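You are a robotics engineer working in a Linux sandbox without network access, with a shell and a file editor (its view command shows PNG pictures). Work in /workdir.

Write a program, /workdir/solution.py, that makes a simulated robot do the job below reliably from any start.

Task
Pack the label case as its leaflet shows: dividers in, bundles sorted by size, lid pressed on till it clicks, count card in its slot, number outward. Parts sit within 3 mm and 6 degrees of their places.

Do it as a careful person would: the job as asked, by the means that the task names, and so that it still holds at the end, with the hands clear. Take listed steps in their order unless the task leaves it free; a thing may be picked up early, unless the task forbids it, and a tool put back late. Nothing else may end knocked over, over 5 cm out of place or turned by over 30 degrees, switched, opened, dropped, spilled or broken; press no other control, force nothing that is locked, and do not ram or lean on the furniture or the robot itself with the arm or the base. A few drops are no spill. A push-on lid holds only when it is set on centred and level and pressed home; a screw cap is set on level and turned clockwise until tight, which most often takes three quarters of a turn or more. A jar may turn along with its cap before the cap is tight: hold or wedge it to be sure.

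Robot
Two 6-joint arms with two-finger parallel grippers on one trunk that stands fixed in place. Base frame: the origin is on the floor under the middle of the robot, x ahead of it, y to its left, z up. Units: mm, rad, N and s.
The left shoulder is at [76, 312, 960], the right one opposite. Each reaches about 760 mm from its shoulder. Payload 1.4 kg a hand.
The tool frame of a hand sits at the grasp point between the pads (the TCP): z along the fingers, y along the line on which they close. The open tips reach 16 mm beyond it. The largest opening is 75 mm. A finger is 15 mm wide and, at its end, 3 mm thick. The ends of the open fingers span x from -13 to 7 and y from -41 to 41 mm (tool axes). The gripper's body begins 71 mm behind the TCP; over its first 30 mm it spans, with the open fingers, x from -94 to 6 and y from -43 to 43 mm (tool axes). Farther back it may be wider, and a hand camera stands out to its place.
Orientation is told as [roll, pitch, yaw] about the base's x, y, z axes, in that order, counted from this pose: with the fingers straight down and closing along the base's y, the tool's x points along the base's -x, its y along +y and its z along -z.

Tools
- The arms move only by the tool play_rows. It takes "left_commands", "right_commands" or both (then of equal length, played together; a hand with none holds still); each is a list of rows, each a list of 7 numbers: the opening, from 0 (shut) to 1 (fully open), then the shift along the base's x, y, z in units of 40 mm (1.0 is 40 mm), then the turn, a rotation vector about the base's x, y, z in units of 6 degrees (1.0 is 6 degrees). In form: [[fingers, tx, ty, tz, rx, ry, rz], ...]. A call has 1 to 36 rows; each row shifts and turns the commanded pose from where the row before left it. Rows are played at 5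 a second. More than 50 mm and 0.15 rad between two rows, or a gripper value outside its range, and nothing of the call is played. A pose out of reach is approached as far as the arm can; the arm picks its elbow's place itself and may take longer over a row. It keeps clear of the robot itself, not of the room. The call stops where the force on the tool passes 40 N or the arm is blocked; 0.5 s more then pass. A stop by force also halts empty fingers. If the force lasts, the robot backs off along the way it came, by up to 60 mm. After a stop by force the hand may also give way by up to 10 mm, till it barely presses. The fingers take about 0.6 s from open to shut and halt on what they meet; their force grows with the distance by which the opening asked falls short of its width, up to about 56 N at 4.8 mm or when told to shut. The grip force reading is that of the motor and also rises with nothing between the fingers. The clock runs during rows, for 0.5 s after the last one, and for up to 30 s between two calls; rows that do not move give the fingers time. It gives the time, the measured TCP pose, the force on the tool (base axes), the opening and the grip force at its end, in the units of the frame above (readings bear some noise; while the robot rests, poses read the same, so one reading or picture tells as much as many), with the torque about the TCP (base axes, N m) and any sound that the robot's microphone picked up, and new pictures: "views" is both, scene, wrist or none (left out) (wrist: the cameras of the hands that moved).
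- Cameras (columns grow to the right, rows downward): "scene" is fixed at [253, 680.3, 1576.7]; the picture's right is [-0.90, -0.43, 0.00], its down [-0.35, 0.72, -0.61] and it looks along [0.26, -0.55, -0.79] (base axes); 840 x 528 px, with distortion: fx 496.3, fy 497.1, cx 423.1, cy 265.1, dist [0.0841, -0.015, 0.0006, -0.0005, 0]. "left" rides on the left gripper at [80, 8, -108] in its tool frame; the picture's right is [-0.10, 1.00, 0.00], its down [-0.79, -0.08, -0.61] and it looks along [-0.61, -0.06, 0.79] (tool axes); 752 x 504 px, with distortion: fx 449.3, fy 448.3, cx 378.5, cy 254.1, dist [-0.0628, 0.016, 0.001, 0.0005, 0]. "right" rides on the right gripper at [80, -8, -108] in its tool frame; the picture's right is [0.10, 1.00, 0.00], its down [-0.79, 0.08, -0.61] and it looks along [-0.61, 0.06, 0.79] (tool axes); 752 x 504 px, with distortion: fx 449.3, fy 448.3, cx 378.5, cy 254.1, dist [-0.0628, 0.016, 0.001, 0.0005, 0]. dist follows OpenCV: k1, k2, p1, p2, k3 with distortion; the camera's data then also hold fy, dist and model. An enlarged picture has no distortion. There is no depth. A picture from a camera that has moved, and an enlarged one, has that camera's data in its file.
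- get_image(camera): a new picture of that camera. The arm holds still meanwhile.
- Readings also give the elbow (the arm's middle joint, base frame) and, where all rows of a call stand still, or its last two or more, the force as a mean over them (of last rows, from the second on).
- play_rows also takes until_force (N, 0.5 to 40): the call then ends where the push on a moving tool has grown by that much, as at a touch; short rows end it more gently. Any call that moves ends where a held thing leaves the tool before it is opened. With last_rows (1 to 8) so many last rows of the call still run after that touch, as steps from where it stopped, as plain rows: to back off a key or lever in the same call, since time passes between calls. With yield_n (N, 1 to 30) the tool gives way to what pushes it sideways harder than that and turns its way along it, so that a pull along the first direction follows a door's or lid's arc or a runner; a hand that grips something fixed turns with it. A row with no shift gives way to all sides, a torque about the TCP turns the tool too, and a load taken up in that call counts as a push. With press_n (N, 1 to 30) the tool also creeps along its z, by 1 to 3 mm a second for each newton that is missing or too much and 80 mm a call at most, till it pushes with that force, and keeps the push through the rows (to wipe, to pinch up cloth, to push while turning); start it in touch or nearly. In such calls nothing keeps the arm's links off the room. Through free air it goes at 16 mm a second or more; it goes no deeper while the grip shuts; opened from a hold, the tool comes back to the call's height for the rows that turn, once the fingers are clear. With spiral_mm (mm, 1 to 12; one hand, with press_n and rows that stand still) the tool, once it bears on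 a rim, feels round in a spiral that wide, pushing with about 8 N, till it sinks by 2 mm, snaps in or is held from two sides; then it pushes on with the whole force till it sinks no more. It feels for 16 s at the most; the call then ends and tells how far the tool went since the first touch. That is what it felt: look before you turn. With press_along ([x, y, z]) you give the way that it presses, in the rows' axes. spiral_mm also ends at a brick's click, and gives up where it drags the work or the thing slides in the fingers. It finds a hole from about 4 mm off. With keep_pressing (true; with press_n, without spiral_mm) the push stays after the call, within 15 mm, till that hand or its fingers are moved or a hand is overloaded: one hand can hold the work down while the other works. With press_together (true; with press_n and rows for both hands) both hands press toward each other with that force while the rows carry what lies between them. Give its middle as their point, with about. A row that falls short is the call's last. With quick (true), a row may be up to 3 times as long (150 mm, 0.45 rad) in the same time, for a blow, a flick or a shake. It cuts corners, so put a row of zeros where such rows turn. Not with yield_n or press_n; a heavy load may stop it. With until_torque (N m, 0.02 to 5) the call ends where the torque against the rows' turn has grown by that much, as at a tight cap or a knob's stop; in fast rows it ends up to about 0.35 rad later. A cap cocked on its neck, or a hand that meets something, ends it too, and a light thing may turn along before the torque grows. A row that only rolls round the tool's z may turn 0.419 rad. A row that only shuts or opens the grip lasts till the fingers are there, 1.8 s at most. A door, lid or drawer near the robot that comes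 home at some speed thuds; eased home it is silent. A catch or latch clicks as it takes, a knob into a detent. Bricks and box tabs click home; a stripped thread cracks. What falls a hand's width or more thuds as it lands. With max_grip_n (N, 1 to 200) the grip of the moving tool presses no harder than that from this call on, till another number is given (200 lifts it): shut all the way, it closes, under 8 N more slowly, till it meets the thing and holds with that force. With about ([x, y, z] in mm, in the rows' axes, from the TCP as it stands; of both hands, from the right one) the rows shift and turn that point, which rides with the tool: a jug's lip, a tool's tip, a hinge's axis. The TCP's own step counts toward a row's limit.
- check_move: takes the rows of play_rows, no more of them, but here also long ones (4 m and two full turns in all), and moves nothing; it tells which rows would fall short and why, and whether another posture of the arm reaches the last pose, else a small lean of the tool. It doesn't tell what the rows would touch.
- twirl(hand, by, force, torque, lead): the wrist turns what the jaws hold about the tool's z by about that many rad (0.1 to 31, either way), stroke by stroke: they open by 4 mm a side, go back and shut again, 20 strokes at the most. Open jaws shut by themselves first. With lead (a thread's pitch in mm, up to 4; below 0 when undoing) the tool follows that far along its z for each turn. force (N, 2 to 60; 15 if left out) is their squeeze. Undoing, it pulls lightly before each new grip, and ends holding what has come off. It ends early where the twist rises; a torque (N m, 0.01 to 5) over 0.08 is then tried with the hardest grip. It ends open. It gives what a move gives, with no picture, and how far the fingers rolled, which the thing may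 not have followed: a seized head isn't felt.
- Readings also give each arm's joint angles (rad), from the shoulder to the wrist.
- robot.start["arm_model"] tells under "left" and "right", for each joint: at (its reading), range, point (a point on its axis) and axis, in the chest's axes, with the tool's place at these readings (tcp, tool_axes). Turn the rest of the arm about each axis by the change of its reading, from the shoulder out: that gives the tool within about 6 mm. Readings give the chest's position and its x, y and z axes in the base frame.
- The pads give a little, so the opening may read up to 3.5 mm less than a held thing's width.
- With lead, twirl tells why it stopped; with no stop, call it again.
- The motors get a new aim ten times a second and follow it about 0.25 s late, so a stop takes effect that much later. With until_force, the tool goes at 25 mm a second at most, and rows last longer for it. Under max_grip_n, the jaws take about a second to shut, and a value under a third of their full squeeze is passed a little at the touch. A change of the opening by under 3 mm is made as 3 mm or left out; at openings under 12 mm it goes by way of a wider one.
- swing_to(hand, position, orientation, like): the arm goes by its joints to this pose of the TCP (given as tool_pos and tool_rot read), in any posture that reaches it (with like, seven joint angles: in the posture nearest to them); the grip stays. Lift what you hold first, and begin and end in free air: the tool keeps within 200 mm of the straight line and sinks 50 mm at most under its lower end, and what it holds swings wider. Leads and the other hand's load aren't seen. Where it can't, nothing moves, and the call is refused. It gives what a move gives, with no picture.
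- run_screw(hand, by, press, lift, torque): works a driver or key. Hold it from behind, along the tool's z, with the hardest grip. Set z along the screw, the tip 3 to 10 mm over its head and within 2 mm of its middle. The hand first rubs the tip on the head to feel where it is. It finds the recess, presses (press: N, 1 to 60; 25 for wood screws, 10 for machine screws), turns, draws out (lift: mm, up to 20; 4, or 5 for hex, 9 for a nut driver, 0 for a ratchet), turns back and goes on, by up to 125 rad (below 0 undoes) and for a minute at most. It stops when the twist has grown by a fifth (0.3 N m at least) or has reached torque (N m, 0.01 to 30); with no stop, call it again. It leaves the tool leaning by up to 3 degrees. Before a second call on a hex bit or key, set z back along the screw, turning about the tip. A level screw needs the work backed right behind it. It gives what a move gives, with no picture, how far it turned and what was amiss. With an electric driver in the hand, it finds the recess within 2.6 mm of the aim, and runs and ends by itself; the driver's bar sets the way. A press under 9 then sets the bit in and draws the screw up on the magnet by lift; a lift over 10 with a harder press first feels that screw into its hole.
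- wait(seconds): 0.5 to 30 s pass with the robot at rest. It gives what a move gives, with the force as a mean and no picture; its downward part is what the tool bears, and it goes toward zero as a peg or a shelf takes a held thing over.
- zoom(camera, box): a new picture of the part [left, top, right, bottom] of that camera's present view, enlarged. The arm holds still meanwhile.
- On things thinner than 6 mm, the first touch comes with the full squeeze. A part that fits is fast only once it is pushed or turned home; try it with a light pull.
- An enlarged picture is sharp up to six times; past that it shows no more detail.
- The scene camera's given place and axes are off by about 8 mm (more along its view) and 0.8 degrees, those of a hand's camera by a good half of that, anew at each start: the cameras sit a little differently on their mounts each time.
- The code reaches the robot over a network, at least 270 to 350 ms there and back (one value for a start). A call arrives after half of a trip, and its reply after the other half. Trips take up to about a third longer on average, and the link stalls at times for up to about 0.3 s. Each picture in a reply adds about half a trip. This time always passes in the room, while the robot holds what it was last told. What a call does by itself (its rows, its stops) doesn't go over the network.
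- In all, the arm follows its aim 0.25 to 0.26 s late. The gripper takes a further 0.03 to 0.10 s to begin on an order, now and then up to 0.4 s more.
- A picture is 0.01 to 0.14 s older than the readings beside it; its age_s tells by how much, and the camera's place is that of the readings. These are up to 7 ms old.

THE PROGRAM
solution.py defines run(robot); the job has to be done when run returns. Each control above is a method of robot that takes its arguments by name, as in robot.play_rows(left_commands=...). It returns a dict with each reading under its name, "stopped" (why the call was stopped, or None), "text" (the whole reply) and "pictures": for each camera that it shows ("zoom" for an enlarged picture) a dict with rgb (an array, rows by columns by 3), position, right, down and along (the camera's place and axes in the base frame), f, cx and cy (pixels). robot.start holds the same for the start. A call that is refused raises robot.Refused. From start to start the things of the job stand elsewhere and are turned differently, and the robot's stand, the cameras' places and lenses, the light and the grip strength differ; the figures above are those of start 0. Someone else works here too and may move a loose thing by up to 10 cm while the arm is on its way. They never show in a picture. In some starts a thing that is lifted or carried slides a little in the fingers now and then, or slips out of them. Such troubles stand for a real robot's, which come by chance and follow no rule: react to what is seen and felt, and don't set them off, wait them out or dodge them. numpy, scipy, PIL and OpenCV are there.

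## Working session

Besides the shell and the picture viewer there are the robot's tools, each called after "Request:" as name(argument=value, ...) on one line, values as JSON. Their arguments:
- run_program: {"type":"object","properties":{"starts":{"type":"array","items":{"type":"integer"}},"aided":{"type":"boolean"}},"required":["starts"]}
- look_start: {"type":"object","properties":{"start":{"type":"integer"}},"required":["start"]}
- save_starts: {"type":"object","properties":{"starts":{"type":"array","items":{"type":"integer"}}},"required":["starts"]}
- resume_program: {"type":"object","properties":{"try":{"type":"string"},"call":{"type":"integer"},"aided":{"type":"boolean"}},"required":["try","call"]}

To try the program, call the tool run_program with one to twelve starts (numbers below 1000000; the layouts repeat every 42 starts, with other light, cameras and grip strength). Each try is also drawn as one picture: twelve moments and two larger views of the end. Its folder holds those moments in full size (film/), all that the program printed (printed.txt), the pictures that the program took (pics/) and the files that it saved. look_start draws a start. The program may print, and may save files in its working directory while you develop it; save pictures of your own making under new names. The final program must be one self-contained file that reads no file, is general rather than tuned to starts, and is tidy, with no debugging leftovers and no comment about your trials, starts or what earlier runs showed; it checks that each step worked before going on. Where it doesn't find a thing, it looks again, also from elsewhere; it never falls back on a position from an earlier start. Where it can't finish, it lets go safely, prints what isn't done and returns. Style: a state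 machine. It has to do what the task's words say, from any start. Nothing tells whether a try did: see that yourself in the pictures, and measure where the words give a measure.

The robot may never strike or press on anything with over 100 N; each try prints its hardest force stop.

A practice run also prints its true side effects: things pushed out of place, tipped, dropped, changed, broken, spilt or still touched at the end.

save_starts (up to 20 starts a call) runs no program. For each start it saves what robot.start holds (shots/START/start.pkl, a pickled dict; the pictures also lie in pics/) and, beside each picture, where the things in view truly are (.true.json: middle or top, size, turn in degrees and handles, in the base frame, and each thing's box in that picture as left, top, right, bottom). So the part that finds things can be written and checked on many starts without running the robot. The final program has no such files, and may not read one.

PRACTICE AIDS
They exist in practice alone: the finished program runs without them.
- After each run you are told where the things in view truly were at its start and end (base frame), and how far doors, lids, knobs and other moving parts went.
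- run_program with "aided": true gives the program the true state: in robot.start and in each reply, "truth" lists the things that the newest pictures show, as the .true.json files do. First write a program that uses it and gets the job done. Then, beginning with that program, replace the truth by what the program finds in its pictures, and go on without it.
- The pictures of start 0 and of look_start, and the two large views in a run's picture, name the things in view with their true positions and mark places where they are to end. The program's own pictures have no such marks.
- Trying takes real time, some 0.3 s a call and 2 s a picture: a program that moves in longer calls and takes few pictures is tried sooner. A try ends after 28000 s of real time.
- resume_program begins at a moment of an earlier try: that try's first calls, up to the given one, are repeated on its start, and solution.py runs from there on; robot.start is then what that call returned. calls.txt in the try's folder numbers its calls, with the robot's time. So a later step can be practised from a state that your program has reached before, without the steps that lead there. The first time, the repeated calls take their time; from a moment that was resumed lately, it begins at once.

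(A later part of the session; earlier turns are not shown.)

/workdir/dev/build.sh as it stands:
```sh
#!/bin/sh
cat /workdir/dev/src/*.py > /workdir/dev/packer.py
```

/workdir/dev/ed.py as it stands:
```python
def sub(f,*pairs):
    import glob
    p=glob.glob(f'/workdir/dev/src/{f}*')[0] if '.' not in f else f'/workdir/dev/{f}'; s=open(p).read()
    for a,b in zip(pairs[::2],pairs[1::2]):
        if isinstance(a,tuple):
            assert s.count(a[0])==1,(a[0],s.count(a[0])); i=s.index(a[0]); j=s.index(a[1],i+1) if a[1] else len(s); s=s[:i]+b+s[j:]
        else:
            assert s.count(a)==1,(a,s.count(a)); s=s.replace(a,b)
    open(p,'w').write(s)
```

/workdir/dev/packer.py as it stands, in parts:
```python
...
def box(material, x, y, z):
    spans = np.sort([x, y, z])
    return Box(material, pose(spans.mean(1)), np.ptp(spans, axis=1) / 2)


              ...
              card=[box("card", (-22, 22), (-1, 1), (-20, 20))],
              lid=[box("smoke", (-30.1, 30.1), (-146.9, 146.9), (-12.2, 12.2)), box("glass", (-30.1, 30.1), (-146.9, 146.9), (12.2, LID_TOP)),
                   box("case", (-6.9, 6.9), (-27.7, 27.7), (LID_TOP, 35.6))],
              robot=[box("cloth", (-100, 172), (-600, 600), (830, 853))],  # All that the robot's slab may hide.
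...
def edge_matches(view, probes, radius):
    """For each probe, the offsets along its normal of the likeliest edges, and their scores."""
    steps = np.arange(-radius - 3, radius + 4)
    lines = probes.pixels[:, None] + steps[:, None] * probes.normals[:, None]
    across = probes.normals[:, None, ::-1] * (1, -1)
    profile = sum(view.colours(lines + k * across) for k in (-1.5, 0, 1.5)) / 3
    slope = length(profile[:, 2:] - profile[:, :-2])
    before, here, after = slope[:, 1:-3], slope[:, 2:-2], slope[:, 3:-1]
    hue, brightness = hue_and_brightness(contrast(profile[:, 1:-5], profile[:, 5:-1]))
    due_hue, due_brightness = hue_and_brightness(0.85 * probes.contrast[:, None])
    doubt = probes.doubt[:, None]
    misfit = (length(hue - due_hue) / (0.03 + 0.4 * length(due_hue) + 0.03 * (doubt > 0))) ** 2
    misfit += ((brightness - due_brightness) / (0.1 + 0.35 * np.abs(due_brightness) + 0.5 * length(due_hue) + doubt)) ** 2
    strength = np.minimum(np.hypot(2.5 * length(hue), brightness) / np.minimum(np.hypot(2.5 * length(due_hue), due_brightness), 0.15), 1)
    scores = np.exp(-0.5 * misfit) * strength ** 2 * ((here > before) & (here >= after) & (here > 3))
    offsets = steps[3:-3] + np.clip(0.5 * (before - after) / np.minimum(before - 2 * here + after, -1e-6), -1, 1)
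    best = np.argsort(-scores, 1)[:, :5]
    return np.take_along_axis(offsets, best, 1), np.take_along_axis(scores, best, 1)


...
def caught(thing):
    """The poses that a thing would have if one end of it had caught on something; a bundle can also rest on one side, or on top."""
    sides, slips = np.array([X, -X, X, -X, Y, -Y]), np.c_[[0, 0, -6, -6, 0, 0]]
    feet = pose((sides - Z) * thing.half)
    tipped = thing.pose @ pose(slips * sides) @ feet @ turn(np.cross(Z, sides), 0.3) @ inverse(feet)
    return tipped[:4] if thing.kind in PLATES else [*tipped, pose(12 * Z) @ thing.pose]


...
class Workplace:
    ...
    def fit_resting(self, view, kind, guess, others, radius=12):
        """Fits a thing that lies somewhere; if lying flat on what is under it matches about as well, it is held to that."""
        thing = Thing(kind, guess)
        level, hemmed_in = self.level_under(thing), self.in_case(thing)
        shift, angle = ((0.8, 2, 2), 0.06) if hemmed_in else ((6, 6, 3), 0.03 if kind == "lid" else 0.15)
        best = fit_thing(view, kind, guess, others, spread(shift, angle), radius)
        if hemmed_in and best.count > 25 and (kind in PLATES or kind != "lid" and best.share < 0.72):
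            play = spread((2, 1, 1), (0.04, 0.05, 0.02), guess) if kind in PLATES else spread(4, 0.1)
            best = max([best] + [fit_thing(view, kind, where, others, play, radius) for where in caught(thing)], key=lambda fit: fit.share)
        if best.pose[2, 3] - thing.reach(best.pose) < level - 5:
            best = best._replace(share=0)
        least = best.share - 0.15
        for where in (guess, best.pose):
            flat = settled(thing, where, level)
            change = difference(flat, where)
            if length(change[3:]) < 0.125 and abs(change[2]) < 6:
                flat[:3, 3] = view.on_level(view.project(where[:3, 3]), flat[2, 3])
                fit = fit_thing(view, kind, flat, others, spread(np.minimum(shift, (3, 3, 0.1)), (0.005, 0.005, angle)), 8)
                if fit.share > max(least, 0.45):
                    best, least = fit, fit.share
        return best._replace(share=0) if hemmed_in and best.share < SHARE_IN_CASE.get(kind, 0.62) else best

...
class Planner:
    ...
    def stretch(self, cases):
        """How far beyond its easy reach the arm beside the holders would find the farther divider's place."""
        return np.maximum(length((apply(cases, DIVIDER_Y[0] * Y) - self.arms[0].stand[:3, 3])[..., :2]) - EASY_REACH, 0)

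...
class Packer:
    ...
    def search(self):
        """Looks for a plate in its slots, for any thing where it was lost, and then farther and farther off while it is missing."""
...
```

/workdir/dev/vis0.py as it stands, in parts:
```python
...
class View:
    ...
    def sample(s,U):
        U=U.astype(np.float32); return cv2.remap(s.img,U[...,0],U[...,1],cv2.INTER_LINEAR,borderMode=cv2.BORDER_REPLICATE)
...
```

```bash
cd /workdir/dev; python - <<'E'
import ast,re,collections
s=open('packer.py').read(); t=ast.parse(s)
words=collections.Counter(re.findall(r'\w+',s))
names=[n.name for n in ast.walk(t) if isinstance(n,(ast.FunctionDef,ast.ClassDef))]+[n.id for n in ast.walk(t) if isinstance(n,ast.Name) and isinstance(n.ctx,ast.Store)]+[n.attr for n in ast.walk(t) if isinstance(n,ast.Attribute) and isinstance(n.ctx,ast.Store)]
print('once',{n for n in names if words[n]==1})
for f in ast.walk(t):
    if isinstance(f,ast.FunctionDef):
        st={n.id for n in ast.walk(f) if isinstance(n,ast.Name) and isinstance(n.ctx,ast.Store)}|{a.arg for a in f.args.args}
        ld={n.id for n in ast.walk(f) if isinstance(n,ast.Name) and isinstance(n.ctx,ast.Load)}
        if st-ld-{'_','self'}: print(f.name,st-ld-{'_','self'})
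print(re.findall(r'.*(?:open\(|truth|print\(|pickle|imwrite|imread).*',s))
E
sed -n 1,94p src/30_*.py | tail -72; sed -n 200,336p src/30_*.py; sed -n 216,257p src/60_*.py; sed -n 280,293p src/60_*.py
```

```text
once set()
['def shows_print(view, thing, axis, others):', '            self.find_print(view, thing)', '    def find_print(self, view, thing):', '            printed = shows_print(view, thing, axis, self.others(thing))', '            self.find_print(view, thing)', '            print("Stopped:", trouble)', '        print("Not done: " + ", ".join(left) if left else "The case is packed.")']
    return logs - logs.mean(-1, keepdims=True)


class View:
    """A picture, with the pose that its camera is believed to have."""

    def __init__(self, picture):
        self.image = cv2.GaussianBlur(np.asarray(picture["rgb"], np.float32), (0, 0), 0.7)
        self.size = np.array(self.image.shape[1::-1])
        self.lens = np.array([[picture["f"], 0, picture["cx"]],
                              [0, picture.get("fy", picture["f"]), picture["cy"]], [0, 0, 1.0]])
        self.distortion = np.array(picture.get("dist", np.zeros(5)), float)
        axes = Rotation.from_matrix(np.c_[picture["right"], picture["down"], picture["along"]]).as_matrix()
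        self.pose = pose(picture["position"], axes)
        self.free = np.ones(self.image.shape[:2], np.uint8)

    @property
    def eye(self):
        return self.pose[:3, 3]

    def project(self, points):
        local = (points - self.eye) @ self.pose[:3, :3]
        depth = np.maximum(local[..., 2], 0.1)
        x, y, (k1, k2, p1, p2) = local[..., 0] / depth, local[..., 1] / depth, self.distortion[:4]
        r = np.minimum(x * x + y * y, 2.5)
        gain = 1 + k1 * r + k2 * r * r + 2 * p1 * np.clip(y, -2, 2) + 2 * p2 * np.clip(x, -2, 2)
        return np.stack([x * gain + p2 * r, y * gain + p1 * r], -1) * np.diag(self.lens)[:2] + self.lens[:2, 2]

    def rays(self, pixels):
        flat = cv2.undistortPoints(np.asarray(pixels, float).reshape(-1, 1, 2), self.lens, self.distortion)[:, 0]
        rays = np.c_[flat, np.ones(len(flat))] @ self.pose[:3, :3].T
        return rays / length(rays)[:, None]

    def on_level(self, pixel, z):
        ray = self.rays(pixel)[0]
        return self.eye + ray * (z - self.eye[2]) / min(ray[2], -0.01)

    def shows(self, pixels):
        inside = ((pixels > 4) & (pixels < self.size - 5)).all(-1)
        index = np.clip(pixels, 0, self.size - 1).astype(int)
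        return inside & (self.free[index[..., 1], index[..., 0]] > 0)

    def colours(self, pixels):
        grid = pixels.astype(np.float32).reshape(len(pixels), -1, 2)
        found = cv2.remap(self.image, grid, None, cv2.INTER_LINEAR, borderMode=cv2.BORDER_REPLICATE)
        return found.reshape(pixels.shape[:-1] + (3,))

    def hide_hand(self, tool, opening):
        """Marks the part of the picture that the hand's own fingers and body cover."""
        root = [[-80, 2, -60], [6, 2, -66], [6, 29, -66], [6, 28, -56]]
        outlines = [(np.r_[FINGER, root] + Y * opening / 2) * (1, side, 1) for side in (-1, 1)]
        outlines.append(np.array([[7, -45, -62], [7, 45, -62], [7, 45, -90], [7, -45, -90]]))
        covered = np.zeros_like(self.free)
        for outline in outlines:
            cv2.fillPoly(covered, [self.project(apply(tool, outline)).round().astype(np.int32)], 1)
        self.free = 1 - cv2.dilate(covered, np.ones((9, 9)))

    def balanced(self):
        """The picture, tinted so that the green board has its usual colour."""
        rgb = self.image[::4, ::4].reshape(-1, 3)
        mat = rgb[length(chroma(rgb) - chroma(COLOURS["mat"])) < 0.17]
        return self.image * np.float32(COLOURS["mat"] / np.median(mat, 0) if len(mat) > 200 else 1)

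    def materials(self):
        """A mask for each material, from the colour of each pixel."""
        rgb, names = self.balanced, BUNDLES + ("card", "mat", "wood", "case")
        hues, known = chroma(rgb), chroma([COLOURS[name] for name in names])
        nearest = (hues @ known.T - (known ** 2).sum(1) / 2).argmax(-1)
        masks = {name: nearest == index for index, name in enumerate(names)}
        brightness = rgb.max(-1)
    return Fit(current, weighted @ slopes, float(matched.sum() / max(len(matched), 1)), len(matched))


def fit_camera(view, landmark, others, expected, covariance, radius):
    """Fits the camera by a wide search, and close to where it is expected if that matches clearly better."""
    def probe(where):
        trial.pose = where
        return edge_probes(trial, landmark, others)

    trial = copy.copy(view)
    near, far = (fit_pose(trial, probe, expected, covariance, r, camera=True) for r in (4, radius))
    return near if near.share > far.share + 0.03 else far


def fit_thing(view, kind, expected, others, covariance, radius):
    """Fits a thing close to where it is expected, and from farther off if that matches clearly better."""
    near, far = (fit_pose(view, lambda where: edge_probes(view, Thing(kind, where), others), expected, covariance, r)
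                 for r in (4, radius))
    return far if far.share > near.share + 0.03 else near


def loosened(fit, covariance):
    return fit._replace(information=fit.information @ np.linalg.inv(np.eye(6) + covariance @ fit.information))


def merged(fits):
    first, information = fits[0].pose, sum(fit.information for fit in fits)
    pull = sum(fit.information @ difference(fit.pose, first) for fit in fits)
    step = np.linalg.solve(information + np.linalg.inv(spread(30, 0.1)), pull)
    return fits[0]._replace(pose=nudged(first, step), information=information)


def blobs(mask, least):
    """The middles and areas of the patches of a mask, largest first."""
    mask = cv2.morphologyEx(mask.astype(np.uint8), cv2.MORPH_CLOSE, np.ones((3, 3)))
    _, _, stats, middles = cv2.connectedComponentsWithStats(cv2.morphologyEx(mask, cv2.MORPH_OPEN, np.ones((3, 3))))
    return sorted(((m, s[4]) for m, s in zip(middles[1:], stats[1:]) if s[4] >= least), key=lambda b: -b[1])


def find_case(view, model, contents=()):
    """Seeks the size stickers in a view whose frame has z = 0 on the board.

    Returns the case's rough pose in that frame and the camera's fit in the case's own frame, or None.
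    """
    def agreement(case, material, points):
        pixels = view.project(apply(case, points))
        shown = view.materials[material][tuple(pixels[view.shows(pixels)].astype(int).T[::-1])]
        return (shown.sum() + 1) / (len(shown) + 2)

    marks = {size: [(STICKER_X + x, middle + y, FLOOR) for x in (-7, 7) for y in range(-20, 21, 5)]
             for size, middle in STICKER_Y.items()}
    marks["case"] = [(STICKER_X + x, y, FLOOR) for x in (-7, 0, 7) for y in (-22, -13, -4, 60, 70, 79)]
    marks["mat"] = [(x, y, 0) for x in (-85, -72, 60) for y in range(-200, 201, 20)]
    spots = {size: [view.on_level(m, FLOOR) for m, _ in blobs(view.materials[size], 20)[:10]] for size in SIZES}
    guesses = []
    for first, second in itertools.combinations(SIZES, 2):
        for a, b in itertools.product(spots[first], spots[second]):
            if abs(length(a - b) / (STICKER_Y[first] - STICKER_Y[second]) - 1) < 0.25:
                middle = (STICKER_X, (STICKER_Y[first] + STICKER_Y[second]) / 2, FLOOR)
                guesses.append(pose((a + b) / 2) @ turn(Z, np.arctan2(b[0] - a[0], a[1] - b[1])) @ inverse(pose(middle)))
    guesses.sort(key=lambda case: -sum(agreement(case, *mark) for mark in marks.items()))
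    found = [(case, fit_camera(view, Thing(model, pose()), list(contents), inverse(case) @ view.pose, spread(30, 0.08), 40))
             for case in guesses[:3]]
    return max((f for f in found if f[1].share > 0.5 and f[1].count > 120), key=lambda f: f[1].share, default=None)


def resting_turns(kind):
    """The ways in which a thing of this kind may be found lying, flat or propped on an edge."""
    half_turn, full_turn = (turn(Z, np.radians(np.arange(0, end, 10))) for end in (180, 360))
    if kind == UNKNOWN:
        return half_turn @ turn(X, np.pi / 2)
    if kind in BUNDLES:
        return np.concatenate([half_turn, half_turn @ turn(X, np.pi / 2), half_turn @ turn(Y, np.pi / 2),
                               full_turn @ turn(X, 0.4), full_turn @ turn(Y, 0.35)])
    return np.concatenate([half_turn @ turn(X, np.pi / 2), half_turn, full_turn @ turn(X, 0.9)])


def match_patch(view, kind, pixel, level):
    """The few poses of a thing that rests on a level that would best explain the coloured patch at a pixel."""
    shrink = min(1.0, length(view.on_level(pixel, level) - view.eye) / view.lens[0, 0])
    thing, boxes = Thing(kind, None), SHAPES[kind][:2 if kind in BUNDLES else 1]
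    crop = np.array([[shrink, 0, 64 - shrink * pixel[0]], [0, shrink, 64 - shrink * pixel[1]]])
    evidence = [cv2.warpAffine((2 * view.glossy_materials[b.material].astype(np.float32) - 1) * view.free, crop, (128, 128))
                for b in boxes]
    found = []
    for turned in resting_turns(kind):
        height = level + thing.reach(turned)
        where = pose(view.on_level(pixel, height)) @ turned
        eye, drawing = apply(inverse(where), view.eye), np.zeros((80, 80), np.uint8)
        for index, b in enumerate(boxes):
            corners = ((view.project(apply(where, CORNERS * b.half)) - pixel) * shrink + 40).round().astype(np.int32)
            for axis in (0, 2) if index else (0, 1, 2):
                if abs(eye[axis]) > b.half[axis]:
                    cv2.fillConvexPoly(drawing, cv2.convexHull(corners[CORNERS[:, axis] * eye[axis] > 0]), index + 1)
        scores = [cv2.matchTemplate(e, (drawing == index + 1).astype(np.float32), cv2.TM_CCORR) * (index + 1)
                  for index, e in enumerate(evidence)]
        _, best, _, at = cv2.minMaxLoc(sum(scores) * (scores[0] > 0))
        found.append((best, pose(view.on_level(pixel + (np.array(at) - 24) / shrink, height)) @ turned))
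    return [where for score, where in sorted(found, key=lambda f: -f[0])[:3] if score > 100]


def match_lid(view, bare):
    """The pose of the lid that would best explain where the bare board looks paler than elsewhere."""
    green, half, cell = chroma(COLOURS["mat"]), SHAPES["lid"][0].half, 3
    paleness = (np.clip(1 - chroma(view.balanced) @ green / (green @ green), 0, 0.5) - 0.2) * bare * view.free
    grid = np.moveaxis(np.mgrid[-480:300:cell, -480:480:cell, 2 * half[2]:2 * half[2] + 1], 0, -1)[:, :, 0]
    evidence = cv2.remap(paleness.astype(np.float32), view.project(grid).astype(np.float32), None, cv2.INTER_LINEAR)
    found = []
    for turned in turn(Z, np.radians(np.arange(0, 180, 2))):
        drawing = np.zeros((111, 111), np.float32)
        for border, value in ((12, -1), (0, 1)):
            corners = apply(turned, CORNERS * (half + border))[:, 1::-1] / cell + 55
            cv2.fillConvexPoly(drawing, cv2.convexHull(corners.round().astype(np.int32)), value)
        _, best, _, (column, row) = cv2.minMaxLoc(cv2.matchTemplate(evidence, drawing, cv2.TM_CCORR))
        found.append((best, pose(grid[row + 55, column + 55] - half[2] * Z) @ turned))
    return [where for score, where in sorted(found, key=lambda f: -f[0])[:1] if score > 150]


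def shows_print(view, thing, axis, others):
    """Whether the thing's face on this axis that is turned to the camera is printed; None if it can't be told."""
    eye = apply(inverse(thing.pose), view.eye)
    side = np.sign(eye[axis]) * thing.half[axis]
    reach = (4, 16)[axis == 1]
    grid = [np.insert([a, b], axis, side) for b in np.linspace(-reach, reach, 9) for a in np.arange(-18.0, 19)]
    points = apply(thing.pose, grid)
    sight, pixels = points - view.eye, view.project(points)
    shown = view.shows(pixels) & (Solids(others).cast(view.eye, sight / length(sight)[:, None])[0] > length(sight))
    steepness = (abs(eye[axis]) - abs(side)) / length(eye)
    if steepness < 0.25 or shown.mean() < 0.7:
        return None
    brightness = (np.log(view.colours(pixels).mean(1) + 5) * shown).reshape(9, -1)
    strokes = np.percentile(cv2.morphologyEx(brightness, cv2.MORPH_BLACKHAT, np.ones((1, 9))).ravel()[shown], 90)
    if strokes > 0.09:
        return True
    return False if strokes < 0.055 and steepness * view.lens[0, 0] > 0.7 * length(eye) else None


    def slide(self, thing, body, poses, costs):
        """The cheapest plan for sliding a body to one of several poses, by a thing that is part of it."""
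        outline, steps = body.outline() * (1, 1, 0) + (10 - body.middle[2]) * Z, difference(poses, body.pose)
        for share in (0.25, 0.5, 0.75, 1):
            costs = np.where(self.relief.room(nudged(body.pose, share * steps), outline) >= 2, costs, np.inf)
        grips, widths, _ = grips_on(thing.kind)
        targets, plans = poses @ inverse(body.pose) @ thing.pose, []
        for arm in self.arms:
            picking, chosen, ways = self.picks(arm, thing, thing.pose[None])
            total = picking + self.strain(arm, targets[:, None] @ grips, widths + 14) + costs[:, None]
            node, grip = np.unravel_index(total.argmin(), total.shape)
            plans.append(Plan(arm, thing, grips[grip], grips[grip], widths[grip], ways[chosen[0, grip]][1], targets[node],
                              "slide", total[node, grip]))
        return min(plans, key=lambda plan: plan.cost)

    def stretch(self, cases):
        """How far beyond its easy reach the arm beside the holders would find the farther divider's place."""
        return np.maximum(length((apply(cases, DIVIDER_Y[0] * Y) - self.arms[0].stand[:3, 3])[..., :2]) - EASY_REACH, 0)

    def lid_aside(self, lid):
        """A plan for making way for the case, with the lid's handle out of the line of sight to the dividers."""
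        spots = list(itertools.product(range(-166, -120, 3), range(-90, 91, 10), [lid.middle[2]]))
        poses = pose(spots) @ turn(Z, np.pi * (lid.pose[0, 0] < 0))
        return self.slide(lid, lid, poses, poses[:, 0, 3] / 5 + np.abs(poses[:, 1, 3] + 30) / 20)

    def case_nearer(self):
        poses = pose([(x, y, 0) for x in range(-81, 1, 3) for y in range(0, 61, 10)])
        return self.slide(self.place.case, self.place.case, poses, self.stretch(pose(25 * X) @ poses) / 5 + length(poses[:, :2, 3]) / 50)

    def case_for_card(self, lid, card):
        """A plan for putting the closed case where the card's slot is easy to reach."""
        spots = list(itertools.product(range(-120, 1, 30), range(-30, 61, 30), [0]))
        turns = np.radians([-20, -10, 0, 10])
        poses = (pose(spots)[:, None] @ turn(Z, turns)).reshape(-1, 4, 4)
        costs = np.min([(self.picks(arm, card, card.pose[None])[0] + self.puts(arm, card, poses @ STEPS[-1].goal, True)[0]).min(1)
                        for arm in self.arms], 0)
        return self.slide(lid, self.place.case, poses, np.minimum(costs, 20) + length(poses[:, :2, 3]) / 300 + np.abs(poses[:, 0, 1]))

    def case_home(self, lid):
        poses = pose(np.arange(-30, 1, 10)[:, None] * X)
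        return self.slide(lid, self.place.case, poses, length(poses[:, :2, 3]) / 40)

        for ahead in (0, 40, -40, 90):
            tools = arm.tool_for(np.linspace(*ends, len(shares)))
            tools[:, 0, 3] += ahead * np.sin(np.pi * shares)
            tools[:, 2, 3] = np.linspace(arm.tool[2, 3], goal[2, 3], len(shares))
            for _ in range(3):
                lifts = np.pad(self.relief.lift(arm.within_reach(tools), points, floor), 5)
                heights = tools[:, 2, 3] + np.lib.stride_tricks.sliding_window_view(lifts, 11).max(1)
                tools[:, 2, 3] = np.minimum(np.maximum.accumulate(heights), np.maximum.accumulate(heights[::-1])[::-1])
            tools = arm.within_reach(tools)
            cost = tools[:, 2, 3].max() + abs(ahead) / 4 + 50 * self.relief.lift(tools, points, BENCH).max()
            found.append((cost - 2000 * min(arm.leeway(tools).min(), 0), tools[::3]))
        return [*min(found, key=lambda f: f[0])[1], goal]
```

```bash
cd /workdir/dev; cat > /tmp/e.py <<'E'
from ed import *
sub('20','(-12.2, 12.2)), box("glass"','(-12.2, 12.2)),\n                   box("glass"')
sub('30','    misfit += ((brightness - due_brightness) / (0.1','    misfit += ((brightness - due_brightness)\n               / (0.1')
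sub('50','for where in caught(thing)], key=lambda fit: fit.share)','for where in caught(thing)],\n                       key=lambda fit: fit.share)')
sub('60','self.place.case, self.place.case, poses, self.stretch(','self.place.case, self.place.case, poses,\n                          self.stretch(')
E
PYTHONPATH=. python /tmp/e.py; sh build.sh; python -c "
import ast; print(ast.dump(ast.parse(open('packer.py').read()))==ast.dump(ast.parse(open('good_042.py').read())))"; cp packer.py good_043.py; cp packer.py ../solution.py; python - <<'E'
import random,os,re
used={int(re.search(r'start(\d+)',d).group(1)) for d in os.listdir('/workdir/runs') if 'start' in d}
random.seed(); L=random.sample(range(42),12); S=[l+42*random.randint(50,2000) for l in L]; print(S,L,set(S)&used)
E
```

```text
True
[77431, 74644, 75964, 15659, 9690, 27490, 37392, 17839, 12142, 36902, 21887, 28232] [25, 10, 28, 35, 30, 22, 12, 31, 4, 26, 5, 8] set()
```

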